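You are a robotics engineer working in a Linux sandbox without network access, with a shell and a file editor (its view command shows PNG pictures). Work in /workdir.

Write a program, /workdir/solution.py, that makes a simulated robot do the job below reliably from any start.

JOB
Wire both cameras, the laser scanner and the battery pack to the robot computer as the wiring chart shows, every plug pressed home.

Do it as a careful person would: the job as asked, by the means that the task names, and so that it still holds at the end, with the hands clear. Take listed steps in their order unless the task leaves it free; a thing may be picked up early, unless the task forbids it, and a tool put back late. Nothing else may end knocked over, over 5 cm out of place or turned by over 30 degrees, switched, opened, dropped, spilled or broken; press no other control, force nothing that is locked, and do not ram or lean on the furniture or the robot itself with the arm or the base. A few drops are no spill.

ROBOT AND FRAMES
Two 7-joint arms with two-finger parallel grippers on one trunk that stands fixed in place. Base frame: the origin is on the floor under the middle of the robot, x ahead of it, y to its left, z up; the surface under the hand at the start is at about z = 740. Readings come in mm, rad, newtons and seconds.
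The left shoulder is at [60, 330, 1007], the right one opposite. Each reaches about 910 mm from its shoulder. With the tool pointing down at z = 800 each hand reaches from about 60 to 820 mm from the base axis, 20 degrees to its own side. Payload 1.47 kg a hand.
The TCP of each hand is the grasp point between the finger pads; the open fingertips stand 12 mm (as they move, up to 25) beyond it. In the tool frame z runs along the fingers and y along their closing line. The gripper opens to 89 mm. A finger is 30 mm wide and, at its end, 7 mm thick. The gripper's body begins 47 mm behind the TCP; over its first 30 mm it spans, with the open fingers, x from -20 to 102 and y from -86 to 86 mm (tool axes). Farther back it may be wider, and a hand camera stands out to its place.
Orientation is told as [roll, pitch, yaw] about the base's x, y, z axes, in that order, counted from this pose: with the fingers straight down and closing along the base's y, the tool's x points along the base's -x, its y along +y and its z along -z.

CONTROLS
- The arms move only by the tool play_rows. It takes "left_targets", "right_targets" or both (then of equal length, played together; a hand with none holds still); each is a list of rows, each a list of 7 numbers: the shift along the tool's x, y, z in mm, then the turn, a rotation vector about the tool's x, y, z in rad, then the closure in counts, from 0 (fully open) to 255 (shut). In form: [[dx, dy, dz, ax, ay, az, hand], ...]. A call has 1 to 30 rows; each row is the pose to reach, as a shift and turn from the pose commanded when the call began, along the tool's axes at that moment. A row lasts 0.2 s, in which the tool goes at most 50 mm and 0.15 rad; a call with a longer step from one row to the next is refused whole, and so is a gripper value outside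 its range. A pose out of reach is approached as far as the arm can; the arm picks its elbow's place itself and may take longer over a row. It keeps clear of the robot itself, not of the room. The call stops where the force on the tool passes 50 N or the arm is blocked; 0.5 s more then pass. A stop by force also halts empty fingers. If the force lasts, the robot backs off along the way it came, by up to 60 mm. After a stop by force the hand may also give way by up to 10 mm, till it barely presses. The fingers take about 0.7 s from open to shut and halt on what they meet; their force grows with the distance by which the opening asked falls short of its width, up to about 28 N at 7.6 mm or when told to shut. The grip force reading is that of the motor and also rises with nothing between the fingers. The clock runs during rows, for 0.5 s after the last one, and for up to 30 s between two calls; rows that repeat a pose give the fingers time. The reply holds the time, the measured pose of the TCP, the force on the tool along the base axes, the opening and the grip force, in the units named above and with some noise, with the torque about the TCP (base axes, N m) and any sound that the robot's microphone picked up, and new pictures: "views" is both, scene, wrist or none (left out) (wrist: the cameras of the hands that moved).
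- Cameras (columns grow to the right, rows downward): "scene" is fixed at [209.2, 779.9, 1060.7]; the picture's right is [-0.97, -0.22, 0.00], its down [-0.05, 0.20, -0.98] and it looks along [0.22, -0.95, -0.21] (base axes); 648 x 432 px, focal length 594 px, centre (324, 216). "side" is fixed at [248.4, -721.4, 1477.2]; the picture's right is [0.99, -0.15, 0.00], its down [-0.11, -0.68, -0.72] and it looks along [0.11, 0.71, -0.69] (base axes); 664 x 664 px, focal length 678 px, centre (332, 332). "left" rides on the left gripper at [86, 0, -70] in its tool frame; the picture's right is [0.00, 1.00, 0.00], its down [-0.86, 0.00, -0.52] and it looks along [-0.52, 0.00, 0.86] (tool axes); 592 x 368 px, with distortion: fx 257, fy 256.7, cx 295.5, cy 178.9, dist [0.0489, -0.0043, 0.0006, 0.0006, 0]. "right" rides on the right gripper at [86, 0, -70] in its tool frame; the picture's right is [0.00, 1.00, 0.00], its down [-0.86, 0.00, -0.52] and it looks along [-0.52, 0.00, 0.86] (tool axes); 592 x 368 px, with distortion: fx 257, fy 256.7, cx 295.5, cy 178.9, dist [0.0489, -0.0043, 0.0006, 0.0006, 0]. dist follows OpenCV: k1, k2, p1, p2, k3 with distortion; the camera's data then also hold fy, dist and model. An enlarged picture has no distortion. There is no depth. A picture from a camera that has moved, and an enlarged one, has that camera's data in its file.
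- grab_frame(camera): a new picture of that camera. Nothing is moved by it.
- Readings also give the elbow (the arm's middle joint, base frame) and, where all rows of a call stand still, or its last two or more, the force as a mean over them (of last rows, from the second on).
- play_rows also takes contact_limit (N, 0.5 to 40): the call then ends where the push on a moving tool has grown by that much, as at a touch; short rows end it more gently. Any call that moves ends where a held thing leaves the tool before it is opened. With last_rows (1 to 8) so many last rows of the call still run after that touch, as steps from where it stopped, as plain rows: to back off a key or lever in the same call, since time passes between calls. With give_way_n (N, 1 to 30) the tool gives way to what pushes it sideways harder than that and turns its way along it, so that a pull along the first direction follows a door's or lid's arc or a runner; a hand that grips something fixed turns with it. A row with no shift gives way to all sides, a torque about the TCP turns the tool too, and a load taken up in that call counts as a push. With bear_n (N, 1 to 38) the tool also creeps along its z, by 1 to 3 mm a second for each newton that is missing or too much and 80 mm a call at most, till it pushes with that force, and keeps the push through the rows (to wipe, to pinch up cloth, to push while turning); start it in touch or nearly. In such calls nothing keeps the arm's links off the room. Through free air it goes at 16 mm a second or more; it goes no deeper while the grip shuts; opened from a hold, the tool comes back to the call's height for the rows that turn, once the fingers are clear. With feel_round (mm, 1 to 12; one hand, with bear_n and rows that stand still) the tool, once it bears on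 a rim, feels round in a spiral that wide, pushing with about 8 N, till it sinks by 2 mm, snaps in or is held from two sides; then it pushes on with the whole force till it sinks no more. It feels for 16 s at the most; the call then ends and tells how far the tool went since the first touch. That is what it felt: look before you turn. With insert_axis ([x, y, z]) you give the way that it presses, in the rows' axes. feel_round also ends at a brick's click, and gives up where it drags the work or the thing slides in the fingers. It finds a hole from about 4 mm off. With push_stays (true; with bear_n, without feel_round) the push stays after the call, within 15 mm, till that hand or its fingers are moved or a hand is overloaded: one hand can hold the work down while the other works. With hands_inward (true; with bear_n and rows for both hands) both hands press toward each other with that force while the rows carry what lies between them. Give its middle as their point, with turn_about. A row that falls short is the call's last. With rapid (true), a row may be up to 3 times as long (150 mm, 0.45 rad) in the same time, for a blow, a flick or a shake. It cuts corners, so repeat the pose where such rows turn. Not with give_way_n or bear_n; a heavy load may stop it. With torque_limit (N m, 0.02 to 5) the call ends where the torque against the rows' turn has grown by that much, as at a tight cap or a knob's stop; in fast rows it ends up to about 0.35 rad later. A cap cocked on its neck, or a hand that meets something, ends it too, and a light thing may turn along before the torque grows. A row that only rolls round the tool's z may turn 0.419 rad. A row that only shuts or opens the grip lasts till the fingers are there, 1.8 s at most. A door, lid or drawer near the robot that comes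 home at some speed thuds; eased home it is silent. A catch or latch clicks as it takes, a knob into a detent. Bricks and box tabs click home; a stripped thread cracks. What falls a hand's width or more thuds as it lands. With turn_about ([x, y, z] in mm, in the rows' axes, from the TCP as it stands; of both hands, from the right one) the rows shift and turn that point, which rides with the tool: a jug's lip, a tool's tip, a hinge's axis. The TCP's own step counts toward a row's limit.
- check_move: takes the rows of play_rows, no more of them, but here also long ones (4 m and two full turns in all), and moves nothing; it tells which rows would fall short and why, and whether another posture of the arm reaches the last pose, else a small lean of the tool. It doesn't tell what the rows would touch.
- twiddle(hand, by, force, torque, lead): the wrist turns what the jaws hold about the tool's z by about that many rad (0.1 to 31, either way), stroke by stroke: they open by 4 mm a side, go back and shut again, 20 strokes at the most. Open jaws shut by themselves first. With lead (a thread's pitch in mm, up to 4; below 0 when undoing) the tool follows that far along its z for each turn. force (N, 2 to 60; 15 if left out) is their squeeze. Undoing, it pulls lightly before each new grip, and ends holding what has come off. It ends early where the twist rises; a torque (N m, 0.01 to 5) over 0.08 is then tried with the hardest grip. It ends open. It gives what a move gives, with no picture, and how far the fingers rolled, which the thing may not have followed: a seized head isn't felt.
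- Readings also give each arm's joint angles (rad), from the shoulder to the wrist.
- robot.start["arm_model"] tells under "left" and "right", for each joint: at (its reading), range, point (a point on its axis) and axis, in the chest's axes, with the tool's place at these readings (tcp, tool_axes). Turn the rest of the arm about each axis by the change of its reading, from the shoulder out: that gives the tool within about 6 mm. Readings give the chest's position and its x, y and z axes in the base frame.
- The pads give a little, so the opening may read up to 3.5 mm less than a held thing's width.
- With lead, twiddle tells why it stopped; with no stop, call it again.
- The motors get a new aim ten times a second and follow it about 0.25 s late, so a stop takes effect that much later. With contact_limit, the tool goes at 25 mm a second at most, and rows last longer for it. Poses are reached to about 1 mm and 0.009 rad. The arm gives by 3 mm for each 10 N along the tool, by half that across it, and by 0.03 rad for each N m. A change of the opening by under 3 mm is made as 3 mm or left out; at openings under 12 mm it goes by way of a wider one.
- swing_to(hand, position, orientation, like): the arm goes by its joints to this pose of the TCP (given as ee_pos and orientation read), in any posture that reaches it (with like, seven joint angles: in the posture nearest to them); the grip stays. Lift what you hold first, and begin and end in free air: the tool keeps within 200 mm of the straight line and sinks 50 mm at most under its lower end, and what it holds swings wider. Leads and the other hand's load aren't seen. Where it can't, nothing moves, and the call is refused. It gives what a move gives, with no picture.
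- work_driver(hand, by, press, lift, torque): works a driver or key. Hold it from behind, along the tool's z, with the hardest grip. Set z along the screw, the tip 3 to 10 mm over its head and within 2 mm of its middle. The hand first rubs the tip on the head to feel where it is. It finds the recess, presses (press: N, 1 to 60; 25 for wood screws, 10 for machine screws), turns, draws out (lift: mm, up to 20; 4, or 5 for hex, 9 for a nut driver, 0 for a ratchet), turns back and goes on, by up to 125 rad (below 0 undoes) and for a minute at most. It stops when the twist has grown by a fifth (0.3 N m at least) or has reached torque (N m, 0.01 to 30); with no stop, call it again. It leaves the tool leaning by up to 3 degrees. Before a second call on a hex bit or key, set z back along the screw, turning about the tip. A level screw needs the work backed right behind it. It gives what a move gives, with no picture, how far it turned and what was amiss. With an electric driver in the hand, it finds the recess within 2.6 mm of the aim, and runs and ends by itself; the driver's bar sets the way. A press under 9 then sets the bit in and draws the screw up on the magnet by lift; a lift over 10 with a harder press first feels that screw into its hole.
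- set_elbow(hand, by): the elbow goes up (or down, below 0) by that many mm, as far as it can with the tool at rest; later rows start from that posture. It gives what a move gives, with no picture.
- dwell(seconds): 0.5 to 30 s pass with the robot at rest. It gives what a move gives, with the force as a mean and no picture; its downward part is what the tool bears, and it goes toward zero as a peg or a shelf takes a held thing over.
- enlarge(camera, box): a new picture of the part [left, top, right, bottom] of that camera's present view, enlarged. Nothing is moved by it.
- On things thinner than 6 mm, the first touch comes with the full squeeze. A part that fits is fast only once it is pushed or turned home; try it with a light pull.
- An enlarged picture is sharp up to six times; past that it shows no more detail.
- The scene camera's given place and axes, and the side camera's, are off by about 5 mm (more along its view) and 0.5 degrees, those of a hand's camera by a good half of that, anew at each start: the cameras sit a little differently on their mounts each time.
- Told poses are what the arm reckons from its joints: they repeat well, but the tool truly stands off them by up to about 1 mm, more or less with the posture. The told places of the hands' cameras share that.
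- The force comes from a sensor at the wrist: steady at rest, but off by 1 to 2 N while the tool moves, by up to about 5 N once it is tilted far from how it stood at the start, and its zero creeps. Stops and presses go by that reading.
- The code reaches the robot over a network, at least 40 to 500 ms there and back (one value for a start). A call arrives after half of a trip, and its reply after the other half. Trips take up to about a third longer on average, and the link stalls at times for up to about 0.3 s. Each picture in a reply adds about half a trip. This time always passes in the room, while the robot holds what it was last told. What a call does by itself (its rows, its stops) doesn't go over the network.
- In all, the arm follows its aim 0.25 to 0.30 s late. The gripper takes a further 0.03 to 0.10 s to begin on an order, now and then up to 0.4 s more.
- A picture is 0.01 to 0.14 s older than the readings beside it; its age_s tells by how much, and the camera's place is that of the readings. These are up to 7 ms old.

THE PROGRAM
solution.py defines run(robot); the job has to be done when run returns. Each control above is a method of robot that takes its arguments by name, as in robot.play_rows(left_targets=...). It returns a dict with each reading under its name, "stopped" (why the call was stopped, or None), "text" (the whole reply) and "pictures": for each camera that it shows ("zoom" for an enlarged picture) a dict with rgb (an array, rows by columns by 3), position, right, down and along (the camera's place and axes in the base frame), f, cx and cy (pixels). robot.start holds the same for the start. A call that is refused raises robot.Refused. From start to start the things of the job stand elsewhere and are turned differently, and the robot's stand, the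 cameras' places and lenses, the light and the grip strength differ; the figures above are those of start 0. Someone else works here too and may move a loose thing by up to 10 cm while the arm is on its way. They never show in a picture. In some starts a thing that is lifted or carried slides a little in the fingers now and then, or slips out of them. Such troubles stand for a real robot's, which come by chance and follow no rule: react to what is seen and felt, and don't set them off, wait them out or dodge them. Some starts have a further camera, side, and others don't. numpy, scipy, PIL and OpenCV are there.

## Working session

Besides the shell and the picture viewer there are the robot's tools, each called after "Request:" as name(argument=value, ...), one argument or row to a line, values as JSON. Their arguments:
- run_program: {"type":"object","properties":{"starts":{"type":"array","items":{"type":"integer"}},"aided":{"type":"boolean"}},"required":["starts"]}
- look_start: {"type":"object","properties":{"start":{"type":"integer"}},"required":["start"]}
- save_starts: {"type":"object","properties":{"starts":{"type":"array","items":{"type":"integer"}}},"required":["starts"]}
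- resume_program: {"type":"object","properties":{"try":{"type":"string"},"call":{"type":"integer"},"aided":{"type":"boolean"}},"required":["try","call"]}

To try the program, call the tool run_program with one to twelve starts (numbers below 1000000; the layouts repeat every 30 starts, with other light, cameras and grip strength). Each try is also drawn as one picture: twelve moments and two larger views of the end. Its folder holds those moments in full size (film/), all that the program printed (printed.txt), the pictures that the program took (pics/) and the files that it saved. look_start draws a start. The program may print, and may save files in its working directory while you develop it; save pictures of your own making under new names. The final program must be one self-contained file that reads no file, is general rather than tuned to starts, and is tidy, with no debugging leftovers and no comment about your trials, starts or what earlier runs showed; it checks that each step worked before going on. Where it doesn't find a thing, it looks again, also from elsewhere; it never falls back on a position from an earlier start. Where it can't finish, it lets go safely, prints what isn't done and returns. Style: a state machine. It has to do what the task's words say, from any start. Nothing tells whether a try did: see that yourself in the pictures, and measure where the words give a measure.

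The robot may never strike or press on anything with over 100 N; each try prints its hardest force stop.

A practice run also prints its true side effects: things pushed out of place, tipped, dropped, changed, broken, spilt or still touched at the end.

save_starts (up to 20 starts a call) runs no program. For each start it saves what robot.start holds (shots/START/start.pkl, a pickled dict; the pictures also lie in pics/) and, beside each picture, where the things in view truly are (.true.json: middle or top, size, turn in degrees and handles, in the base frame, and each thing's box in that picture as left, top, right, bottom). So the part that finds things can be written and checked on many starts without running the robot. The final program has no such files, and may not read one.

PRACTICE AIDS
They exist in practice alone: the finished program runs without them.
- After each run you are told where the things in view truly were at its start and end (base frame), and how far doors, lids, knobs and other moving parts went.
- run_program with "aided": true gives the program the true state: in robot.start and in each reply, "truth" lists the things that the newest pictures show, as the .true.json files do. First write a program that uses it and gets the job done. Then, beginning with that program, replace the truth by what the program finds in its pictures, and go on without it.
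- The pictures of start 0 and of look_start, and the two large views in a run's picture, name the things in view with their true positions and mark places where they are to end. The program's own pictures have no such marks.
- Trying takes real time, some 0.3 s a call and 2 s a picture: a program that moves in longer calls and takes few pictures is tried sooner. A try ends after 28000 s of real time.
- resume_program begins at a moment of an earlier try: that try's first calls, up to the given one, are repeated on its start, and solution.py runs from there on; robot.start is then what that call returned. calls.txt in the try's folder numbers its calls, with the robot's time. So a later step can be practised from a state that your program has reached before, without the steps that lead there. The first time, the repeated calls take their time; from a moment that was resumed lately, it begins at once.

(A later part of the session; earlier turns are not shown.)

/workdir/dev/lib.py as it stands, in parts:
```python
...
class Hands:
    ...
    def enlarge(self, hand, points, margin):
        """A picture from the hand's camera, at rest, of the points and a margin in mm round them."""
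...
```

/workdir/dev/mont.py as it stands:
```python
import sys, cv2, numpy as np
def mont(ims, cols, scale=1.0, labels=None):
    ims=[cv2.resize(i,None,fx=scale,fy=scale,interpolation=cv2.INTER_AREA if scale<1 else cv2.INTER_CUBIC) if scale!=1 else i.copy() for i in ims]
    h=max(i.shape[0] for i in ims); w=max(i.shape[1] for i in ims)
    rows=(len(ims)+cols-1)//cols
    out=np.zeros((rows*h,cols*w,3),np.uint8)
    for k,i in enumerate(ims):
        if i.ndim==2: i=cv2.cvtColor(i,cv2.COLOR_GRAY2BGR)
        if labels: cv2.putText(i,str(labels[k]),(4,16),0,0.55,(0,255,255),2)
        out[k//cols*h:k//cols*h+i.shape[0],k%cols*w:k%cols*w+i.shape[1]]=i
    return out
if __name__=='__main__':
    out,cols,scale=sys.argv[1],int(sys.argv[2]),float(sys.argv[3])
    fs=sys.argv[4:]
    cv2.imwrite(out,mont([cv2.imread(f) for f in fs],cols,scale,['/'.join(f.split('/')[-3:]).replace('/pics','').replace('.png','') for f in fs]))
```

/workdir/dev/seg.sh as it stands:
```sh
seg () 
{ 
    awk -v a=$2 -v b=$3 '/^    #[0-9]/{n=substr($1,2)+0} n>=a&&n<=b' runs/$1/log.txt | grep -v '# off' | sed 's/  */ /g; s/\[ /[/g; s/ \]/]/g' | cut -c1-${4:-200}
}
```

```bash
cd /workdir && cat dev/dbg.py; cat dev/y1.py; cat src/h_hands.py
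```

```text
# ---------------------------------------------------------------- DEV LOGGING
import builtins as _b, sys as _sys, os as _os
BUDGET=(170,500)
np.set_printoptions(precision=1,suppress=True,linewidth=220)
_log=open('log.txt','w')
def note(*a): _b.print(*a,file=_log,flush=True)
def print(*a): note('!!',*a); _b.print(*[str(x)[:70] for x in a])
def _P(P): return f"p{P.p} d{(P.R[:,0]*100).round().astype(int)} roll{np.degrees(np.arctan2(P.R[2,1],P.R[2,2])):.0f}"
def _H(P):
    d=P.R[:,0]; return f"p{P.p} lean{np.degrees(np.arctan2(d[0],d[2])):.1f} yaw{np.degrees(d[1]):.1f} roll{(np.degrees(np.arctan2(P.R[1,2],-P.R[1,1]))+90)%180-90:.1f}"
def _T(J,L,P):
    c=P.p+P.R[:,0]*(L.depth-10)/2; T=[np.array(t['centre'])-c for t in J.hands.readings.get('truth') or [] if t['name']==L.name+' plug']
    return 'true-est'+str(min(T,key=np.linalg.norm)) if T else ''
_n=[0]
def _draw(name,v,L,P):
    k=1.0; im=np.clip(255*(v.rgb[:,:,::-1]/255.)**.75,0,255).astype(np.uint8).copy()
    if P is not None and v.scale(P.p)>0:
        pts,_=outline(v,L,P)
        for q in v.project(pts): cv2.circle(im,tuple(np.round(q*8).astype(int)),7,(0,255,255),-1,cv2.LINE_AA,3)
        cv2.polylines(im,[np.round(hull(v,P.apply(L.tip))[1]*8).astype(np.int32)],True,(255,0,0),1,cv2.LINE_AA,3)
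    _n[0]+=1; cv2.imwrite(f'd{_n[0]:03d}_{name}.jpg',im); return f'd{_n[0]:03d}'
def _keep(name,**k):
    def pk(x):
        if isinstance(x,Pose): return ('pose',x.p,x.R)
        if isinstance(x,View): return ('view',cv2.imencode('.png',x.rgb)[1],x.camera.p,x.camera.R,x.f,x.centre,x.covers)
        if isinstance(x,Lead): return ('lead',x.name)
        if isinstance(x,list): return [pk(y) for y in x]
        return x
    _pickle.dump({a:pk(b) for a,b in k.items()},open(f'k{_n[0]:03d}_{name}.pkl','wb'))
_fits=[]
_fp=fit_plug
def fit_plug(views,lead,pose,*a,**k):
    r=_fp(views,lead,pose,*a,**k); _fits.append((views,r,pose)); return r
def _wrap(cls,name,after):
    if not hasattr(cls,name): return
    f=getattr(cls,name)
    @functools.wraps(f)
    def g(self,*a,**k):
        _fits.clear() if cls is Job else None; t=_time.process_time()
        try: r=f(self,*a,**k)
        except Hitch:
            if cls is Job and _fits and self.task:
                v,(P,sh),P0=_fits[-1]; note('  fail',_draw('fail_'+name,v[0],self.task.lead,P),[x[1][1].round(2).tolist() for x in _fits][:6],_T(self,self.task.lead,P0))
                _keep('fail_'+name,views=v,lead=self.task.lead,before=P0,tool=self.hands.pose(self.task.hand),gap=self.hands.gap(self.task.hand),truth=self.hands.readings.get('truth')); _fits.clear()
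            raise
        after(self,r,_time.process_time()-t,*a,**k); return r
    setattr(cls,name,g)
def _call(s,r,t,control,**k):
    s.ncall=getattr(s,'ncall',0)+1
    if control in('play_rows','swing_to'):
        h=k.get('hand') or ('left' if 'left_targets' in k else 'right'); x=r['text']
        extra=[l for l in x.split('\n') if not l.startswith(('left','right','clock','chest','stops so far','stopped')) and l.strip()]
        note(f"    #{s.ncall} {control[:5]} {h[0]} t{r['clock']:.0f} p{np.array(r[h+'_ee_pos'])} q{s.joints(h)} F{np.array(r[h+'_contact_force'])} M{np.array(r[h+'_moment'])*100} gap{r[h+'_finger_gap']}",(r['stopped'] or '')[:90],' | '.join(extra)[:200])
_wrap(Hands,'call',_call)
_fpl=find_plug
def find_plug(views,lead,near):
    P=_fpl(views,lead,near)
    if P is None: note('  noplug',lead.name,near,[_draw('none',v,lead,None) for v in views]); _keep('none',views=views,lead=lead,near=near)
    else: note('  plug',lead.name,_P(P.shifted(-_J[0].rig.origin)),_fp(views,lead,P,(1,))[1].round(2).tolist(),_T(_J[0],lead,P),[_draw('far',v,lead,P) for v in views][0]); _keep('far',views=views,lead=lead,near=near,pose=P)
    return P
_lu=lies_under; _lun={}
def lies_under(view,lead,other,place):
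    r=_lu(view,lead,other,place)
    if id(view) not in _lun: _lun[id(view)]=(view,_draw('meet',view,None,None)); _keep('meet',views=[view],place=place)
    if r: note('  under',lead.name,other.name,_lun[id(view)][1])
    return r
_wrap(Job,'uppermost',lambda s,r,t,l: len(l)>1 and note('UPPER',[x.name for x in r],'of',len(l)))
def _pt(s,r,t,*a):
    _pickle.dump(dict(origin=s.rig.origin,home=s.home,lead=s.lead.name,plugs=[(p.p,p.R,n) for p,n in s.plugs[s.lead]],q={h:s.hands.joints(h) for h in HANDS},front=np.uint8(2*(s.ground(s.views).heights[90:410,380:1000]-BENCH).clip(0,120))),open(f'p{s.hands.ncall:03d}_{s.lead.name}.pkl','wb'))
    p=r and r.plans[0]; lead=s.lead
    note(f'#{s.hands.ncall} TASK',lead.name,'NONE' if r is None else f"{r.socket} {'STANDING ' if r.standing else ''}{r.hand} y{r.plug.p[1]-s.rig.origin[1]:.0f} plan{p.cost:.1f} grasp{p.option.cost:.1f} {p.option.style} {_H(p.option.tool.inverse()*r.plug)}",f'cpu{t:.1f}')
_wrap(Job,'plan_task',_pt); _wrap(Job,'plan_fetch',_pt)
def _ap(s,r,t):
    k=s.task; v,(P,sh),P0=_fits[-1]; note(' close',_P(k.plug.shifted(-s.rig.origin)),f'cost{k.grasp.cost:.1f}',k.grasp.style,_H(k.grasp.tool.inverse()*k.plug),sh.round(2).tolist(),_T(s,k.lead,k.plug),_draw('close',v[0],k.lead,k.plug))
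    _keep('close',views=v,lead=k.lead,before=P0,pose=P,truth=s.hands.readings.get('truth'))
_wrap(Job,'approach',_ap)
def _mh(s,r,t):
    k=s.task; T=s.hands.pose(k.hand); P=T*k.held; v=_fits[0][0][0]; note(' held',_H(k.held),'area',pad_touch(k.lead,k.held)[0],'gap',s.hands.gap(k.hand),_fp([v],k.lead,P,(1,))[1].round(2).tolist(),_T(s,k.lead,P),_draw('held',v,k.lead,P))
    _keep('held',views=[v],lead=k.lead,before=_fits[0][2],pose=P,tool=T,gap=s.hands.gap(k.hand),truth=s.hands.readings.get('truth'))
_wrap(Job,'measure_hold',_mh)
def _ss(s,r,t,*a): note(' sockets',len(r),'origin',s.rig.origin,*([n+str(p-s.rig.socket(n)) for n,p in r.items()] if len(a[1])==1 else [s.rig.mount_error(h).p for h in HANDS]))
_wrap(Job,'sight_sockets',_ss)
_fs=find_standing
def find_standing(views,lead,socket):
    P=_fs(views,lead,socket); S=seated(lead,socket); Q=P or S
    note('  standing',lead.name,None if P is None else P.p-S.p,_fp(views,lead,Q,(1,))[1].round(2).tolist(),_T(_J[0],lead,S),[_draw('stand',v,lead,Q) for v in views][0]); return P
def _F(s): return s.hands.force(s.task.hand)
def _tip(s):
    k=s.task; a=k.entry.away(); return ((s.hands.pose(k.hand)*k.held).apply(k.lead.nose)-k.hole)@np.array([a,np.cross(EZ,a),EZ]).T
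_steps=[]
def _pr(s,r,t): _steps.clear(); _steps.append(('at',_tip(s),_F(s)))
_wrap(Job,'probe',_pr)
def _sl(h,r,t,*a,**k):
    s=_J[0]
    if k.get('stride')==2 and s.task.held and s.task.entry: _steps.append(('',_tip(s),_F(s)))
_wrap(Hands,'slide',_sl)
def _ps(s,r,t):
    k=s.task; a=k.entry.away(); M=np.array([a,np.cross(EZ,a),EZ]).T; f0=_steps[0][2] if _steps[0][0] else 0*_steps[0][2]
    note(' press',k.pecks,r.__name__,'SNAP' if 'snap' in s.hands.sounds else '','at',_steps[0][1],' '.join('%.1f@%.0f'%(-p[2],(f-f0)[2]) for _,p,f in _steps[1:]),'end',_steps[-1][1][:2],((_steps[-1][2]-f0)@M)[:2]); _steps.clear()
_wrap(Job,'press',_ps); _wrap(Job,'push_home',lambda s,r,t:(note(' PUSH_HOME',s.task.socket in s.home),_ps(s,r,t)))
def _sw(h,r,t,hand,q):
    if not r: note(' REFUSED',hand,np.round(h.joints(hand),2).tolist(),np.round(q,2).tolist())
_wrap(Hands,'swing',_sw)
def _cr(s,r,t): k=s.task; note(' entry head%.0f'%np.degrees(k.entry.heading),'away',k.entry.away()[:2],'cost%.1f'%k.entry.cost)
_wrap(Job,'carry',_cr)
def _in(s,r,t): note('INSPECT home',sorted(s.home))
_wrap(Job,'inspect',_in)
_wrap(Job,'calibrate',lambda s,r,t:_pickle.dump(s.rig.__dict__,open('rig.pkl','wb')))
for _nm in ('search','fetch','lay_down'): _wrap(Job,_nm,lambda s,r,t,n=_nm: note(f'#{s.hands.ncall} DONE',n))
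def _rw(s,r,t,hand,*a,**k): note('    # off',s.pose(hand).p-s.aims[hand].p)
_wrap(Hands,'rows',_rw); _wrap(Hands,'enlarge',_rw)
BUDGET=(950,2700)
_J=[]
def main(robot):
    _J.append(Job(robot))
    try: _J[0].run()
    except Exception:
        import traceback; note(traceback.format_exc()); _b.print(traceback.format_exc()[-300:])
import sys,json,pickle,glob
from PIL import Image
exec(open('/workdir/dev/lib.py').read())
np.set_printoptions(precision=1,suppress=True,linewidth=200)
def pic(path):
    j=json.load(open(path[:-4]+'.json')); j['rgb']=np.array(Image.open(path).convert('RGB')); return j
def callpics(run):
    calls=[int(l.split()[0]) for l in open(f'/workdir/runs/{run}/calls.txt') if 'enlarge' in l]
    fs=sorted(glob.glob(f'/workdir/runs/{run}/pics/*_zoom.png'),key=lambda f:int(f.split('/')[-1].split('_')[0]))
    return dict(zip(calls,fs))
def origin(run):
    import re
    l=[l for l in open(f'/workdir/runs/{run}/log.txt') if l.startswith(' sockets')][3]
    return np.array(re.search(r'origin \[(.*?)\]',l)[1].split(),float)

# ---------------------------------------------------------------- driving the robot

# Postures with the hand high and in the clear, by way of which an arm can go round.
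HUBS = np.array([[1.1, 0, 0, 1.9, 0, 0.8, 0], [1.1, 0, 0, 1.9, 1.6, 0.3, -1.6], [1.1, 0, 0, 1.9, -1.6, 0.3, 1.6]])


class Hitch(Exception):
    """A step did not work out; the message says how."""


class Hands:
    """The robot's two hands and their cameras."""

    def __init__(self, robot):
        self.robot, self.readings, self.poses = robot, {}, {}
        self.read(robot.start)
        self.aims = dict(self.poses)  # the commanded poses, from which rows count
        self.arms = {hand: Arm(robot.start, hand) for hand in HANDS}
        self.counts = dict.fromkeys(HANDS, 0)
        self.hubs = {hand: [self.joints(hand), *HUBS] for hand in HANDS}
        self.lenses = {hand: View(robot.start["pictures"][hand]) for hand in HANDS}
        self.mounts = {hand: self.pose(hand).inverse() * self.lenses[hand].camera for hand in HANDS}
        self.unsettled, self.sounds = set(), set()

    def read(self, reply):
        self.readings.update(reply)
        for hand in HANDS:
            if hand + "_ee_pos" in reply:
                orientation = Rotation.from_euler("xyz", reply[hand + "_orientation"]).as_matrix()
                self.poses[hand] = Pose(reply[hand + "_ee_pos"], orientation @ TOOL_DOWN)

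    def call(self, control, **arguments):
        try:
            reply = getattr(self.robot, control)(**arguments)
        except self.robot.Refused as refusal:
            raise Hitch(f"{control} was refused: {refusal}") from None
        self.read(reply)
        self.sounds.update(re.findall(r"\w+", " ".join(re.findall(r"heard:(.*)", reply["text"]))))
        return reply

    def pose(self, hand):
        return self.poses[hand]

    def joints(self, hand):
        return np.array(self.readings[hand + "_joint angles"])

    def gap(self, hand):
        return self.readings[hand + "_finger_gap"]

    def force(self, hand):
        return np.array(self.readings[hand + "_contact_force"])

    def rows(self, hand, steps, **options):
        targets = [[*map(float, step), self.counts[hand]] for step in steps]
        reply = self.call("play_rows", **{hand + "_targets": targets}, **options)
        self.aims[hand] = self.pose(hand) if reply["stopped"] else self.aims[hand].nudged(np.array(steps[-1]))
        self.unsettled.clear()
        return reply

    def open_to(self, hand, gap):
        self.counts[hand] = int(np.clip(round((88.8 - gap) / 0.349), 0, 255))
        self.rows(hand, np.zeros((1, 6)))

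    def shut(self, hand):
        self.counts[hand] = 255
        self.rows(hand, np.zeros((3, 6)))

    def slide(self, hand, *poses, stride=22.0, **options):
        """Go in straight lines through the poses; returns how far from the last the tool ends."""
        start, before, steps = self.aims[hand].inverse(), self.aims[hand], []
        for pose in poses:
            count = int(max(np.linalg.norm(pose.p - before.p) / stride, angle_between(pose.R, before.R) / 0.09)) + 1
            for k in range(1, count + 1):
                step = start * before.toward(pose, k / count)
                steps.append([*step.p, *turn_vector(step.R)])
            before = pose
        self.rows(hand, steps[:29] + steps[:29][-1:], **options)
        return np.linalg.norm(self.pose(hand).p - before.p)

    def move(self, hand, *poses, **options):
        """Like slide, through what is to be free air."""
        miss = self.slide(hand, *poses, **options)
        if miss > 2.5 and not self.readings["stopped"]:
            self.aims[hand] = self.pose(hand)
            miss = self.slide(hand, poses[-1], **options)
        if miss > 6:
            raise Hitch(f"the {hand} hand ended {miss:.0f} mm short ({self.readings['stopped']})")

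    def swing(self, hand, joints):
        """Swing the arm to a posture; returns whether the robot found a way there."""
        (p,), (R,), _, _ = self.arms[hand].forward(joints[None])
        orientation = Rotation.from_matrix(R @ TOOL_DOWN).as_euler("xyz")
        try:
            reply = self.call("swing_to", hand=hand, position=p.tolist(), orientation=orientation.tolist(),
                              like=joints.tolist())
        except Hitch:
            return False
        self.aims[hand] = self.pose(hand) if reply["stopped"] else Pose(p, R)
        self.unsettled.add(hand)
        if reply["stopped"] or np.linalg.norm(self.pose(hand).p - p) > 15:
            raise Hitch(f"the {hand} arm's swing was cut short ({reply['stopped']})")
        return True

    def trace(self, hand, joints):
        """Lead the tool by rows along the way that a swing to a posture would take it."""
        places, orientations, _, _ = self.arms[hand].forward(np.linspace(self.joints(hand), joints, 4)[1:])
        self.move(hand, *map(Pose, places, orientations))

    def enlarge(self, hand, points, margin):
        """A picture from the hand's camera, at rest, of the points and a margin in mm round them."""
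        if hand in self.unsettled:
            self.call("dwell", seconds=0.5)
            self.unsettled.clear()
        lens, points = self.lenses[hand], np.atleast_2d(points)
        lens.camera = self.pose(hand) * self.mounts[hand]
        pixels = np.clip(lens.project(points), 0, lens.size)
        half = np.ptp(pixels, axis=0) / 2 + margin * abs(lens.scale(points.mean(0)))
        half = lens.size * np.clip((half / lens.size).max(), 1 / 12, 1 / 2)
        middle = np.clip((pixels.max(0) + pixels.min(0)) / 2, half, lens.size - half)
        box = [int(round(v)) for v in (*(middle - half), *(middle + half))]
        picture = self.call("enlarge", camera=hand, box=box)["pictures"]["zoom"]
        return dict(picture, position=lens.camera.p, **dict(zip(("right", "down", "along"), lens.camera.R.T)))
```

```bash
cd /workdir && . dev/seg.sh; seg 018_start51 291 308 200; seg 018_start51 563 575 200; cd runs/018_start51; python ../../dev/mont.py /tmp/m.jpg 2 1 d050_far.jpg d051_far.jpg d052_far.jpg d053_far.jpg; cat ../../src/f_plug.py
```

```text
 #291 swing r t417 p[314.9 -214.8 1063.5] q[2. 0.8 -2.5 2.3 0.9 2.1 2.5] F[1.1 0.4 0.6] M[-9. 12. 11.] gap22.1 
#291 TASK purple NONE cpu0.3
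#291 TASK purple None right y91 plan12.4 grasp6.8 () p[0. 0. 22.4] lean-70.2 yaw-1.1 roll20.0 cpu1.6
#291 DONE search
 #292 play_ r t421 p[315.2 -214.7 1063.5] q[2. 0.8 -2.5 2.3 0.9 2.1 2.5] F[0.9 0.5 0.8] M[-12. 10. 10.] gap24.7 
 #293 swing r t422 p[341.3 -95.8 1012.1] q[2.1 0.8 -2. 2. 0.8 1.9 2.8] F[0.7 -0.5 -0.5] M[6. 13. -3.] gap24.7 
 #294 swing r t424 p[367.1 23.7 961.5] q[2.1 0.4 -1.4 1.9 0.3 1.3 2.8] F[0.3 -0.5 -0.8] M[5. 5. 0.] gap24.7 
 #295 swing r t426 p[393.3 142.5 910.] q[1.4 0.2 -0.5 2.2 0.1 0.2 2.5] F[0.5 0.7 0.7] M[-15. 11. -2.] gap24.7 
 #296 play_ r t428 p[399. 150. 788.6] q[1.2 0.5 -0.2 2.2 0.3 -0.1 2.3] F[0.1 0.7 0.7] M[-15. 7. -3.] gap24.7 
 #297 play_ r t430 p[403.8 154.3 777.7] q[1.2 0.5 -0.1 2.2 0.3 -0.1 2.3] F[0.2 0.6 1.1] M[-15. 10. -1.] gap24.7 
 #298 play_ r t432 p[403.7 154.4 777.8] q[1.2 0.5 -0.2 2.2 0.3 -0.1 2.3] F[0.2 0.6 0.9] M[-14. 8. -1.] gap0.0 
!! fetch: the fingers did not shut on the purple lead
 #299 play_ r t433 p[403.6 154.4 777.8] q[1.2 0.5 -0.2 2.2 0.3 -0.1 2.3] F[0. 0.6 1.] M[-14. 7. -3.] gap23.9 
 #300 play_ r t436 p[393.8 142.7 940.4] q[1.5 0.1 -0.6 2.2 0. 0.3 2.5] F[0. 0.8 0.7] M[-15. 6. -5.] gap23.9 
 #301 swing r t438 p[367.4 24.2 981.9] q[2.2 0.4 -1.5 1.9 0.3 1.3 2.8] F[0.1 0. -0.4] M[0. 3. -2.] gap23.9 
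 #302 swing r t440 p[341.3 -95.1 1022.4] q[2.1 0.8 -2. 2. 0.8 1.8 2.8] F[0.5 -0.3 -0.7] M[5. 10. -1.] gap23.9 
 #303 swing r t441 p[315.6 -214.5 1063.5] q[2.2 0.7 -2.6 2.3 0.8 2. 2.6] F[1. 0.5 0.9] M[-13. 10. 10.] gap23.9 
 plug purple p[-60.3 106.6 745.2] d[0 100 1] roll-0 [0.69, 0.79] true-est[0.7 0.6 -0.6] d054
#308 TASK purple NONE cpu0.3
 #563 swing r t831 p[316.3 -214. 1063.8] q[2. 0.8 -2.5 2.3 0.9 2.1 2.5] F[1.2 0.3 0.8] M[-10. 11. 11.] gap16.4 
#563 TASK purple NONE cpu0.2
#563 TASK purple None right y103 plan9.9 grasp4.8 () p[0. 0. 21.4] lean-73.6 yaw-2.3 roll19.9 cpu1.9
#563 DONE search
 #564 play_ r t834 p[316.3 -214. 1063.8] q[2. 0.8 -2.5 2.3 0.9 2.1 2.5] F[1.1 0.5 0.7] M[-10. 11. 10.] gap23.7 
 #565 swing r t837 p[342.3 -91.4 1012.9] q[2.1 0.8 -2. 2. 0.8 1.9 2.8] F[0.8 -0.3 -0.4] M[8. 13. -2.] gap23.7 
 #566 swing r t838 p[368.3 31.2 961.1] q[2.1 0.4 -1.3 1.9 0.3 1.3 2.8] F[0.1 -0.3 -1.] M[4. 1. -2.] gap23.7 
 #567 swing r t840 p[393.8 154. 909.7] q[1.4 0.2 -0.5 2.2 0.1 0.2 2.4] F[0.4 1.1 0.5] M[-15. 10. -2.] gap23.7 
 #568 play_ r t843 p[400.8 161.3 789.6] q[1.2 0.5 -0.1 2.2 0.3 -0.1 2.2] F[0.6 0.6 0.8] M[-11. 13. 1.] gap23.7 
 #569 play_ r t845 p[404.8 166.4 778.7] q[1.1 0.6 -0.1 2.1 0.3 -0.1 2.2] F[0.6 0.7 0.7] M[-13. 12. 0.] gap23.7 
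 #570 play_ r t846 p[404.8 166.4 778.8] q[1.1 0.6 -0.1 2.1 0.3 -0.1 2.2] F[0.7 0.7 0.7] M[-14. 13. 1.] gap0.0 
!! fetch: the fingers did not shut on the purple lead
 #571 play_ r t848 p[404.8 166.4 778.8] q[1.1 0.6 -0.1 2.1 0.3 -0.1 2.2] F[0.4 0.7 0.9] M[-15. 11. -1.] gap23.9 
 #572 play_ r t851 p[395.4 154.9 939.9] q[1.5 0.2 -0.5 2.2 0.1 0.3 2.4] F[0.5 0.8 0.5] M[-12. 10. -1.] gap23.9 
 #573 swing r t853 p[369.3 32.4 981.8] q[0.9 -0.2 -0.1 2.3 0.2 0.8 2.8] F[1. 0.2 0.] M[-3. 16. 4.] gap23.9 
 #574 swing r t855 p[342.1 -91.5 1022.] q[0.2 -0.5 0.2 2.4 0.6 1.2 2.8] F[1.2 0.3 0.1] M[-4. 16. 7.] gap23.9 
 #575 swing r t857 p[314.7 -214.5 1063.3] q[-0.5 -0.6 0.3 2.4 0.7 1.8 2.8] F[0.9 0.6 0.6] M[-11. 8. 8.] gap23.9 
 plug purple p[-59.9 118.1 744.8] d[0 100 1] roll0 [0.47, 0.64] true-est[0.2 0.1 -0.2] d104
#580 TASK purple NONE cpu0.3

# ---------------------------------------------------------------- plugs in pictures
# A plug's frame: x toward its tip, y across its width, z through its thickness.

CORD_RADIUS = 2.3


def rounded_box(middle, half, radius):
    """Points whose hull is a box with rounded edges."""
    steps = np.array(np.meshgrid(*3 * [[-1, -0.45, 0, 0.45, 1]])).reshape(3, -1).T
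    ways = unit(steps[np.abs(steps).max(1) == 1])
    corners = np.array(np.meshgrid(*3 * [[-1, 1]])).reshape(3, -1).T
    return np.vstack([middle + c * (np.array(half) - radius) + radius * ways[(ways * c >= 0).all(1)]
                      for c in corners])


def cone(x0, r0, x1, r1):
    angles = np.linspace(0, 2 * np.pi, 16, endpoint=False)
    return np.array([[x, r * np.cos(a), r * np.sin(a)] for x, r in ((x0, r0), (x1, r1)) for a in angles])


class Lead:
    """One lead: its colour, the shape of its two plugs and the sockets that it joins."""

    def __init__(self, name, port, device, length, hue, tint, body, rounding, tip):
        self.name, self.port, self.device, self.length = name, port, device, length
        self.sockets = (port, device)
        self.hue, self.tint = hue, np.array(tint, np.float32)
        self.half = np.array(body) / 2
        self.rounding = rounding
        self.keyless = SOCKETS[port][1] == "barrel"
        self.depth = tip[0]
        self.nose = np.array([self.half[0] + self.depth, 0, 0])
        self.body = rounded_box(np.zeros(3), self.half, rounding)
        self.tip = rounded_box(self.nose - [self.depth / 2, 0, 0], np.array(tip) / 2, 0.5)
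        self.boot = cone(-self.half[0], 3.85, -self.half[0] - 10, 2.7)
        self.stub = cone(-self.half[0] - 9, CORD_RADIUS, -self.half[0] - 18, CORD_RADIUS)

    def layers(self, view):
        """The picture's mask of this colour, and how strongly each pixel is tinted with it."""
        if self.name not in view.colours:
            rgb = cv2.GaussianBlur(view.rgb.astype(np.float32), (0, 0), 0.7)
            hue, saturation, value = cv2.split(cv2.cvtColor(rgb, cv2.COLOR_RGB2HSV))
            mask = np.abs((hue - self.hue[0] + 180) % 360 - 180) < self.hue[1]
            mask &= (saturation > 0.36) & (saturation * value > 9)
            view.colours[self.name] = mask.astype(np.float32), (rgb @ self.tint) * 200 / (value + 100)
        return view.colours[self.name]


LEADS = (
    Lead("red", "12 V", "BATT", 245, (356, 13), (1, -1, 0), (27.5, 11.6, 11.6), 3.8, (10, 5.5, 5.5)),
    Lead("green", "NET", "LASER", 285, (135, 22), (0, 1, -1), (28, 17, 12), 1.6, (13, 12, 8)),
    Lead("orange", "CAM B", "LEFT", 325, (23, 13), (1, 0, -1), (28, 17, 10), 1.6, (9, 12, 4.5)),
    Lead("purple", "CAM A", "RIGHT", 365, (264, 20), (0, -1, 1), (28, 17, 10), 1.6, (9, 12, 4.5)),
)
THICK = 4.2  # more than a cord's or a boot's radius, less than a plug's
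NUDGES = np.diag([0.1, 0.1, 0.1, 0.005, 0.005, 0.005])


def hull(view, points):
    """The points that make the outline of a convex part, in order, and their pixels."""
    pixels = view.project(points)
    order = cv2.convexHull(pixels.astype(np.float32), returnPoints=False)[:, 0]
    return points[order], pixels[order]


def within(polygon, pixels, margin):
    edges = np.roll(polygon, -1, 0) - polygon
    normals = unit(edges[:, ::-1] * [1, -1] + 1e-12)
    return (((pixels[:, None] - polygon) * normals).sum(2) < margin).all(1)


def outline(view, lead, pose):
    """Points along the free outline of a plug's coloured parts, and their normals in the picture."""
    body, boot, tip, stub = (hull(view, pose.apply(part)) for part in (lead.body, lead.boot, lead.tip, lead.stub))
    from_ahead = (view.camera.p - pose.p) @ pose.R[:, 0] > lead.half[0]
    scale = view.scale(pose.p)
    points, normals = [], []
    for (corners, pixels), covers in ((body, [boot, stub] + [tip] * int(from_ahead)), (boot, [body, stub])):
        edges = np.roll(pixels, -1, 0) - pixels
        run = np.concatenate([[0], np.cumsum(np.linalg.norm(edges, axis=1))])
        stations = np.arange(0, run[-1], scale)
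        k = np.searchsorted(run, stations, "right") - 1
        share = ((stations - run[k]) / (run[k + 1] - run[k]))[:, None]
        at = pixels[k] + share * edges[k]
        free = view.shows(at, 3)
        for cover in [part[1] for part in covers] + view.covers:
            free &= ~within(cover, at, 0.4 * scale)
        points.append((corners[k] + share * (np.roll(corners, -1, 0) - corners)[k])[free])
        normals.append(unit(edges[k][:, ::-1] * [1, -1])[free])
    return np.vstack(points), np.vstack(normals)


def edge_offsets(view, lead, points, normals, reach):
    """How far outward, in mm, the colour's edge lies from each outline point; nan where none is."""
    mask, tint = lead.layers(view)
    scale = view.scale(points.mean(0))
    steps = np.arange(-int(2 * reach * scale) - 8, int(2 * reach * scale) + 9) / 2
    pixels = view.project(points)[:, None] + steps[:, None] * normals[:, None]
    inside, level = sample(mask, pixels), sample(tint, pixels)
    fall = level[:, 4:-8] - level[:, 8:-4]
    ends = (inside[:, :-12] > 0.5) & (inside[:, 12:] < 0.5)
    steps = steps[6:-6]
    crest = np.zeros(fall.shape, bool)
    crest[:, 1:-1] = (fall[:, 1:-1] >= fall[:, :-2]) & (fall[:, 1:-1] > fall[:, 2:])
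    merit = np.where(ends & crest, fall / (1 + (steps / (reach * scale)) ** 2), 0)
    rows, k = np.arange(len(points)), np.clip(merit.argmax(1), 1, len(steps) - 2)
    a, b, c = fall[rows, k - 1], fall[rows, k], fall[rows, k + 1]
    found = steps[k] + 0.25 * (a - c) / np.minimum(a - 2 * b + c, -1e-6)
    return np.where(merit.max(1) > 2, found / scale, np.nan)


def even_share(weight, doubt):
    """How much of an even offset all round the outline is to be put down to blur and shade."""
    total = weight @ weight + 1e-9
    return (1 - 1 / np.sqrt(1 + total * doubt ** 2)) / total


def edge_rows(view, lead, pose, reach):
    """How well a plug's outline meets the colour's edges, from 0 to 1, and weighted equations for a better fit.

    Their columns stand for a nudge of the plug, a shift across the picture, and the edge's offset.
    """
    points, normals = outline(view, lead, pose) if view.scale(pose.p) > 0 else ([], [])
    if len(points) < 8:
        return 0.0, np.zeros((0, 9))
    offsets = edge_offsets(view, lead, points, normals, reach)
    scale, found = view.scale(pose.p), np.isfinite(offsets)
    doubt = np.hypot(0.8 / scale, 0.1)
    points, normals, offsets = points[found], normals[found], offsets[found]
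    moved = np.array([view.project((pose.nudged(nudge) * pose.inverse()).apply(points)) for nudge in NUDGES])
    slopes = ((moved - view.project(points)) * normals).sum(2).T / scale / NUDGES.diagonal()
    weight = 0.35 / doubt / np.hypot(1, offsets / max(reach / 3, doubt)) ** 1.5
    rows = np.column_stack([slopes, normals, offsets]) * weight[:, None]
    rows -= np.outer(weight, weight @ rows) * even_share(weight, doubt)
    return np.exp(-0.5 * (offsets / (doubt + 0.15)) ** 2).sum() / len(found), rows


def fit_plug(views, lead, pose, reaches=(5, 4, 3, 2, 1.5, 1, 1), holds=None):
    """Move a plug's pose till its outline meets the colour's edges in all views.

    Two cameras may disagree a little.  holds(pose) may give further misses, each in units of its own
    doubt.  Returns the pose and, for each view, the share of the outline that has an edge on it.
    """
    count = len(views)
    shares, shifts, firmness = np.zeros(count), np.zeros((count, 2)), 1.5 if count > 1 else 100
    for reach in reaches:
        system = [np.column_stack([np.diag([0.3, 0.3, 0.3, 4, 4, 4] + 2 * count * [firmness]),
                                   np.append(np.zeros(6), -firmness * shifts)])]
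        for n, view in enumerate(views):
            shares[n], rows = edge_rows(view, lead, pose.shifted(view.camera.R[:, :2] @ shifts[n]), reach)
            system.append(np.column_stack([rows[:, :6], np.kron(np.eye(count)[[n]], rows[:, 6:8]), rows[:, 8]]))
        if holds:
            miss = holds(pose)
            slopes = np.array([holds(pose.nudged(nudge)) - miss for nudge in NUDGES]).T / NUDGES.diagonal()
            system.append(np.column_stack([slopes, np.zeros((len(miss), 2 * count)), -miss]))
        system = np.vstack(system)
        step = np.linalg.lstsq(system[:, :-1], system[:, -1], rcond=None)[0]
        pose, shifts = pose.nudged(step), shifts + step[6:].reshape(count, 2)
    return pose, shares


def rolled(pose, angle):
    return pose.nudged(np.array([0, 0, 0, angle, 0, 0]))


def pointing(way):
    """The orientation of a plug that points that way and lies as flat as it can."""
    across = unit(np.cross(EZ, way) + [0, 1e-6, 0])
    return np.stack([way, across, np.cross(way, across)], 1)


def unrolled(lead, plug):
    """The pose of a plug, with a round one taken to lie flat unless it stands."""
    return Pose(plug.p, pointing(plug.R[:, 0])) if lead.keyless and abs(plug.R[2, 0]) < 0.8 else plug


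def lying(lead):
    """A hold for fit_plug that keeps a plug down on the bench."""
    return lambda pose: np.array([(pose.apply(lead.body)[:, 2].min() - BENCH) / 1.5, pose.R[2, 0] / 0.2])


def staying(plug, place_doubts, turn_doubts):
    """A hold for fit_plug that keeps a plug near a pose; the doubts are along and about its own axes."""
    back = plug.inverse()
    return lambda pose: np.concatenate([back.apply(pose.p) / place_doubts, turn_vector(back.R @ pose.R) / turn_doubts])


def laid_flat(lead, plug):
    """The plug's pose laid exactly on the bench, or None if it does not lie on its broad side there."""
    tipped = abs(plug.R[2, 1]) > 0.2 and not (lead.keyless and abs(plug.R[2, 2]) < 0.2)
    if tipped or abs(plug.R[2, 0]) > 0.08 or plug.p[2] > BENCH + lead.half[2] + 2.5:
        return None
    return Pose([*plug.p[:2], BENCH + lead.half[2]], pointing(unit(plug.R[:, 0] * [1, 1, 0])))


def space_grid(low, high, step):
    return np.stack(np.meshgrid(*(np.arange(a, b + 1, step) for a, b in zip(low, high))), -1).reshape(-1, 3)


def girth_map(view, lead):
    """For each pixel: its distance from the edge of the lead's colour."""
    return cv2.distanceTransform(np.uint8(lead.layers(view)[0]), cv2.DIST_L2, 5)


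def girths(views, maps, points):
    """For each view: half the width, in mm, of the colour where the points appear."""
    return np.array([sample(m, view.project(points)) / view.scale(points) for view, m in zip(views, maps)])


def thick_spots(views, lead, origin, known):
    """Places where the lead's colour is thicker than its cord, apart from known ones."""
    maps = [girth_map(view, lead) for view in views]

    def erase(place):
        for view, girth in zip(views, maps):
            cv2.circle(girth, tuple(int(v) for v in view.project(place)), int(21 * view.scale(place)), 0, -1)

    for place in known:
        erase(place)
    spots = []
    in_space = space_grid(origin + [-340, -305, BENCH + 5], origin + [80, 290, BENCH + 110], 4)
    on_bench = space_grid(origin + [-340, -305, BENCH + 6], origin + [-45, 290, BENCH + 6], 2)
    for grid, agreed in ((in_space, np.min), (on_bench, np.max)):
        grid = grid[agreed(girths(views, maps, grid), 0) > THICK]
        for _ in range(3 if len(grid) else 0):
            thickness = agreed(girths(views, maps, grid), 0)
            if thickness.max() > THICK:
                spots.append(grid[thickness.argmax()])
                erase(spots[-1])
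    return spots


def find_plug(views, lead, near):
    """The pose of the plug that close views show near a place, or None."""
    grid = space_grid(near - 16, near + 16, 2)
    grid = grid[grid[:, 2] > BENCH + 3]
    views = [view for view in views if girths([view], [girth_map(view, lead)], grid).max() > THICK]
    if not views:
        return None
    maps = [girth_map(view, lead) for view in views]
    ways = unit(np.random.default_rng(0).normal(size=(900, 3)))
    if len(views) == 1:
        grid, ways = grid[grid[:, 2] < BENCH + 9], unit(ways * [1, 1, 0.1])
    thickness = girths(views, maps, grid).min(0) if len(grid) else np.zeros(1)
    if thickness.max() < 0.8 * THICK:
        return None
    middle = grid[thickness > 0.75 * thickness.max()].mean(0)
    stations = np.array([-30, -26, -22, -18, -12, -6, 6, 11, 21, 25])
    along = np.minimum(girths(views, maps, middle + stations[:, None, None] * ways), 2.5).sum(0)
    merits = np.where(stations < 20, 1, -1) @ along
    best, level = ways[merits.argmax()], ways[(merits - 99 * (np.abs(ways[:, 2]) > 0.15)).argmax()]
    holds = lying(lead) if len(views) == 1 else None
    found = None
    for way in (best, level, -level, -best):
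        for roll in np.radians([0] if lead.keyless else [0, 45, 90, 135]):
            pose, shares = fit_plug(views, lead, rolled(Pose(middle, pointing(way)), roll), holds=holds)
            if found is None or shares.sum() > found[1].sum():
                found = pose, shares
            if found[1].min() > 0.88:
                return found[0]
    return found[0] if found[1].max() > 0.8 or found[1].min() > 0.6 else None


def cord_spots(views, lead, origin, anchor):
    """Poses along the lead's cord where nearly all views agree on it, the farthest from the anchor first."""
    points = space_grid(origin + [-340, -300, BENCH + 3], origin + [80, 280, BENCH + 70], 2)
    lacks = np.zeros(len(points), int)
    for view in views:
        lacks += sample(lead.layers(view)[0], view.project(points)) < 0.5
        points, lacks = points[lacks < 2], lacks[lacks < 2]
        if not len(points):
            return []
    spots = []
    for point in points[np.argsort(40 * lacks - np.linalg.norm(points - anchor, axis=1))]:
        apart = np.linalg.norm(points - point, axis=1)
        if len(spots) < 8 and (apart < 11).sum() > 15 and all(np.linalg.norm(point - s.p) > 18 for s in spots):
            near, weights = points[apart < 11], 5.0 ** -lacks[apart < 11]
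            middle = np.average(near, 0, weights)
            spreads, ways = np.linalg.eigh(np.cov(near.T, aweights=weights))
            if spreads[2] > 3 * spreads[1]:
                spots.append(Pose(middle, pointing(ways[:, 2] * np.copysign(1, ways[:, 2] @ (middle - anchor)))))
    return spots


def meetings(views, leads, origin):
    """The patches of the bench in front of the rig, each as a list of places, where some of the leads meet."""
    grid = level_grid(origin[0] + np.arange(-340, -44, 2), origin[1] + np.arange(-305, 296, 2), BENCH + 4)
    near = 0
    for lead in leads:
        seen = np.max([sample(lead.layers(view)[0], view.project(grid)) for view in views], 0) > 0.4
        near += cv2.dilate(np.uint8(seen), np.ones((5, 5)))
    count, labels = cv2.connectedComponents(np.uint8(near > 1))
    return sorted((grid[labels == k] for k in range(1, count)), key=len, reverse=True)[:8]


def lies_under(view, lead, other, place):
    """Whether a close view of a place shows the lead cut in two by the other."""
    scale = view.scale(place)

    def disc(size):
        return cv2.getStructuringElement(cv2.MORPH_ELLIPSE, 2 * (2 * round(size * scale / 2) + 1,))

    solid = cv2.morphologyEx(lead.layers(view)[0], cv2.MORPH_CLOSE, disc(1.2))
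    _, labels, sizes, _ = cv2.connectedComponentsWithStats(np.uint8(solid))
    cord = cv2.morphologyEx(other.layers(view)[0], cv2.MORPH_OPEN, disc(2))
    touched = np.unique(labels[cv2.dilate(cord, disc(4)) > 0])
    return (sizes[touched[touched > 0], cv2.CC_STAT_AREA] > 20 * scale ** 2).sum() > 1


def seated(lead, socket, heading=0.0):
    """The pose of a plug that is home in the socket at that place."""
    return Pose(socket + lead.half[0] * EZ, turn(heading * EZ) @ [[0, 0, -1], [0, -1, 0], [-1, 0, 0]])


def fills(views, lead, socket):
    """Whether any of the views shows something as thick as a plug, in the lead's colour, over the socket."""
    column = socket + np.arange(10, 25)[:, None] * EZ
    return girths(views, [girth_map(view, lead) for view in views], column).max() > 0.8 * THICK


def find_standing(views, lead, socket):
    """The pose of the lead's plug if the views show it standing in the socket, home or not; else None."""
    fits = [fit_plug(views, lead, seated(lead, socket + height * EZ, heading))
            for height in (0, lead.depth / 2) for heading in ((0, np.pi / 4) if lead.keyless else (0,))]
    plug, shares = max(fits, key=lambda fit: fit[1].sum())
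    off = plug.apply(lead.nose) - socket
    stands = np.hypot(*off[:2]) < 4 and -lead.depth - 4 < off[2] < -1.5 and plug.R[2, 0] < -0.95
    return plug if stands and shares.mean() > 0.5 else None


def fit_near(view, lead, plug):
    """Correct a plug's pose, known from afar, by one close view."""
    flat = laid_flat(lead, plug)
    holds = staying(flat, [4, 4, 0.1], [0.01, 0.005, 0.1]) if flat else staying(plug, [1.5] * 3, [0.06, 0.03, 0.05])
    return fit_plug([view], lead, flat or plug, holds=holds)


def span(lead, R, way):
    """How wide a plug is along a way."""
    return 11.8 if lead.keyless else 2 * np.abs(way @ R) @ lead.half


def squared(lead, held):
    """A plug's pose in the tool's frame once the fingers have shut on two of its sides."""
    way = unit(held.R[:, 0] * [1, 0, 1])
    flat = np.stack([way, EY, np.cross(way, EY)], 1)
    quarters = [flat @ turn(k * np.pi / 2 * EX) for k in range(4)]
    return Pose(held.p * [1, 0, 1], min(quarters, key=lambda R: angle_between(R, held.R)))


def fit_held(view, lead, before, tool, gap):
    """The pose of a plug in the fingers, from the hand's own camera and from how it sat before.

    The picture tells little of how far away the plug is, so in that direction it is taken to have stayed.
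    """
    closing = tool.R[:, 1]
    across = 1.2 if abs(unit(before.p - view.camera.p) @ before.R[:, 0]) > 0.6 else 0.45
    stays = staying(before, [1.2 if lead.keyless else 2.5, across, across], [0.3, 0.035, 0.035])

    def holds(pose):
        return np.array([(pose.p - tool.p) @ closing / 0.4, pose.R[:, 0] @ closing / 0.02,
                         (span(lead, pose.R, closing) - gap) / 0.5, *stays(pose)])

    return fit_plug([view], lead, before, holds=holds)
```

View /tmp/m.jpg

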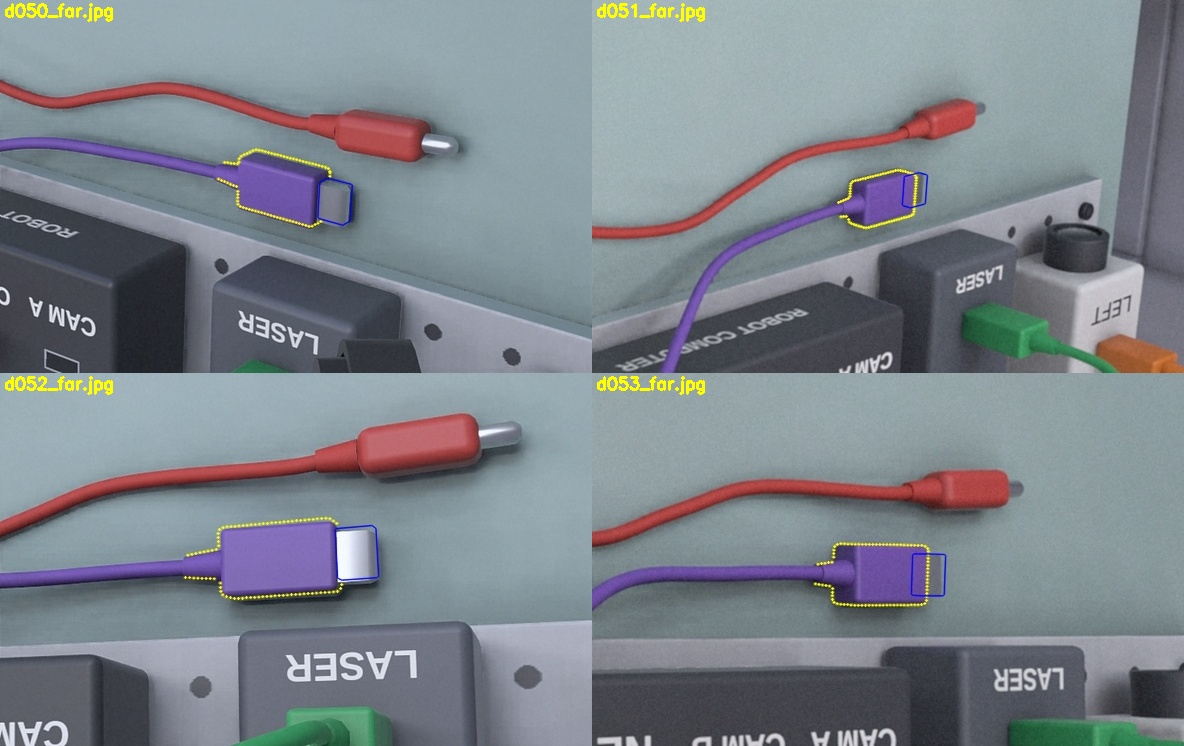

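```bash
cd /workdir && cp solution.py dev/cur_dev.py && cat > solution.py <<'EOF'
import numpy as np, cv2
def run(robot):
    def shot(n):
        for cam in ('scene','left'):
            r=robot.grab_frame(camera=cam); cv2.imwrite(f'z{n}_{cam}.png',r['pictures'][cam]['rgb'][:,:,::-1])
        r=robot.enlarge(camera='left',box=[148,92,444,276]); cv2.imwrite(f'z{n}_zoom.png',r['pictures']['zoom']['rgb'][:,:,::-1])
    shot(0)
EOF
echo
```

```text
(no output)
```

Request:
resume_program(
  try="018_start51",
  call=264,
  aided=true,
)

```text
start 51: the program ran to its end; ended at 381 s after 3 calls; force stops 0; side effects: none; picture: runs/019_start51/film.png
truly, at the start (base frame, mm): green lead middle [328.0, 110.0, 743.0]; green plug middle [322.0, 277.0, 746.0], turned 0.0 degrees; green plug middle [338.0, -57.0, 746.0], turned 5.0 degrees; red lead middle [399.0, 67.0, 743.0]; red plug middle [389.0, 212.0, 746.0], turned 3.0 degrees; red plug middle [407.0, -79.0, 746.0], turned 4.0 degrees; orange lead middle [316.0, 1.0, 743.0]; orange plug middle [289.0, 185.0, 745.0], turned 8.0 degrees; orange plug middle [342.0, -183.0, 745.0], turned 8.0 degrees; purple lead middle [261.0, -12.0, 743.0]; purple plug middle [228.0, 191.0, 745.0], turned 9.0 degrees; purple plug middle [294.0, -215.0, 745.0], turned 9.0 degrees; drive unit middle [288.0, -282.0, 771.0], turned -90.0 degrees; battery middle [395.0, -280.0, 751.0], turned -86.0 degrees; wiring chart middle [754.0, 8.0, 873.0], turned -89.0 degrees; top deck middle [505.0, -320.0, 748.0], turned -88.0 degrees
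truly, at the end (base frame, mm): green lead middle [477.0, 119.0, 879.0]; green plug middle [461.0, 200.0, 791.0], turned 90.0 degrees; green plug middle [475.0, 54.0, 801.0], turned -90.0 degrees; red lead middle [399.0, 67.0, 743.0]; red plug middle [389.0, 212.0, 746.0], turned 3.0 degrees; red plug middle [407.0, -79.0, 746.0], turned 4.0 degrees; orange lead middle [487.0, 195.0, 890.0]; orange plug middle [489.0, 277.0, 803.0], turned 90.0 degrees; orange plug middle [475.0, 90.0, 803.0], turned -90.0 degrees; purple lead middle [459.0, 2.0, 806.0]; purple plug middle [415.0, 179.0, 745.0], turned 0.0 degrees; purple plug middle [488.0, -133.0, 803.0], turned -89.0 degrees; battery middle [395.0, -280.0, 751.0], turned -86.0 degrees; drive unit middle [288.0, -282.0, 771.0], turned -90.0 degrees; top deck middle [505.0, -320.0, 748.0], turned -88.0 degrees; motor board middle [395.0, -360.0, 751.0], turned -93.0 degrees
```

Request:
resume_program(
  try="018_start51",
  call=247,
  aided=true,
)

```text
start 51: the program ran to its end; ended at 357 s after 3 calls; force stops 0; side effects: rig purple b is still touched; picture: runs/020_start51/film.png
truly, at the start (base frame, mm): green lead middle [328.0, 110.0, 743.0]; green plug middle [322.0, 277.0, 746.0], turned 0.0 degrees; green plug middle [338.0, -57.0, 746.0], turned 5.0 degrees; red lead middle [399.0, 67.0, 743.0]; red plug middle [389.0, 212.0, 746.0], turned 3.0 degrees; red plug middle [407.0, -79.0, 746.0], turned 4.0 degrees; orange lead middle [316.0, 1.0, 743.0]; orange plug middle [289.0, 185.0, 745.0], turned 8.0 degrees; orange plug middle [342.0, -183.0, 745.0], turned 8.0 degrees; purple lead middle [261.0, -12.0, 743.0]; purple plug middle [228.0, 191.0, 745.0], turned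 9.0 degrees; purple plug middle [294.0, -215.0, 745.0], turned 9.0 degrees; drive unit middle [288.0, -282.0, 771.0], turned -90.0 degrees; battery middle [395.0, -280.0, 751.0], turned -86.0 degrees; wiring chart middle [754.0, 8.0, 873.0], turned -89.0 degrees; top deck middle [505.0, -320.0, 748.0], turned -88.0 degrees
truly, at the end (base frame, mm): green lead middle [477.0, 119.0, 879.0]; green plug middle [461.0, 200.0, 791.0], turned 90.0 degrees; green plug middle [475.0, 54.0, 801.0], turned -90.0 degrees; red lead middle [399.0, 67.0, 743.0]; red plug middle [389.0, 212.0, 746.0], turned 3.0 degrees; red plug middle [407.0, -79.0, 746.0], turned 4.0 degrees; orange lead middle [487.0, 195.0, 890.0]; orange plug middle [489.0, 277.0, 803.0], turned 90.0 degrees; orange plug middle [475.0, 90.0, 803.0], turned -90.0 degrees; purple lead middle [249.0, 153.0, 766.0]; purple plug middle [201.0, 347.0, 745.0], turned 17.0 degrees; purple plug middle [246.0, -32.0, 763.0], turned -12.0 degrees; drive unit middle [288.0, -282.0, 771.0], turned -90.0 degrees; battery middle [395.0, -280.0, 751.0], turned -86.0 degrees; drive unit middle [288.0, -368.0, 771.0], turned -90.0 degrees; motor board middle [395.0, -360.0, 751.0], turned -93.0 degrees
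```

Request:
resume_program(
  try="018_start51",
  call=248,
  aided=true,
)

```text
start 51: the program ran to its end; ended at 359 s after 3 calls; force stops 0; side effects: rig purple b is still touched; picture: runs/021_start51/film.png
truly, at the start (base frame, mm): green lead middle [328.0, 110.0, 743.0]; green plug middle [322.0, 277.0, 746.0], turned 0.0 degrees; green plug middle [338.0, -57.0, 746.0], turned 5.0 degrees; red lead middle [399.0, 67.0, 743.0]; red plug middle [389.0, 212.0, 746.0], turned 3.0 degrees; red plug middle [407.0, -79.0, 746.0], turned 4.0 degrees; orange lead middle [316.0, 1.0, 743.0]; orange plug middle [289.0, 185.0, 745.0], turned 8.0 degrees; orange plug middle [342.0, -183.0, 745.0], turned 8.0 degrees; purple lead middle [261.0, -12.0, 743.0]; purple plug middle [228.0, 191.0, 745.0], turned 9.0 degrees; purple plug middle [294.0, -215.0, 745.0], turned 9.0 degrees; drive unit middle [288.0, -282.0, 771.0], turned -90.0 degrees; battery middle [395.0, -280.0, 751.0], turned -86.0 degrees; wiring chart middle [754.0, 8.0, 873.0], turned -89.0 degrees; top deck middle [505.0, -320.0, 748.0], turned -88.0 degrees
truly, at the end (base frame, mm): green lead middle [477.0, 119.0, 879.0]; green plug middle [461.0, 200.0, 791.0], turned 90.0 degrees; green plug middle [475.0, 54.0, 801.0], turned -90.0 degrees; red lead middle [399.0, 67.0, 743.0]; red plug middle [389.0, 212.0, 746.0], turned 3.0 degrees; red plug middle [407.0, -79.0, 746.0], turned 4.0 degrees; orange lead middle [487.0, 195.0, 890.0]; orange plug middle [489.0, 277.0, 803.0], turned 90.0 degrees; orange plug middle [475.0, 90.0, 803.0], turned -90.0 degrees; purple lead middle [334.0, 190.0, 802.0]; purple plug middle [275.0, 370.0, 727.0], turned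 33.0 degrees; purple plug middle [354.0, 28.0, 799.0], turned -45.0 degrees; drive unit middle [288.0, -282.0, 771.0], turned -90.0 degrees; battery middle [395.0, -280.0, 751.0], turned -86.0 degrees; top deck middle [505.0, -320.0, 748.0], turned -88.0 degrees; motor board middle [395.0, -360.0, 751.0], turned -93.0 degrees
```

```bash
cd /workdir && cp dev/cur_dev.py solution.py; ls runs | tail -4; python dev/mont.py /tmp/m.jpg 2 1 runs/020_start51/z0_scene.png runs/020_start51/z0_zoom.png runs/021_start51/z0_scene.png runs/021_start51/z0_zoom.png runs/019_start51/z0_scene.png runs/019_start51/z0_zoom.png
```

```text
018_start71
019_start51
020_start51
021_start51
```

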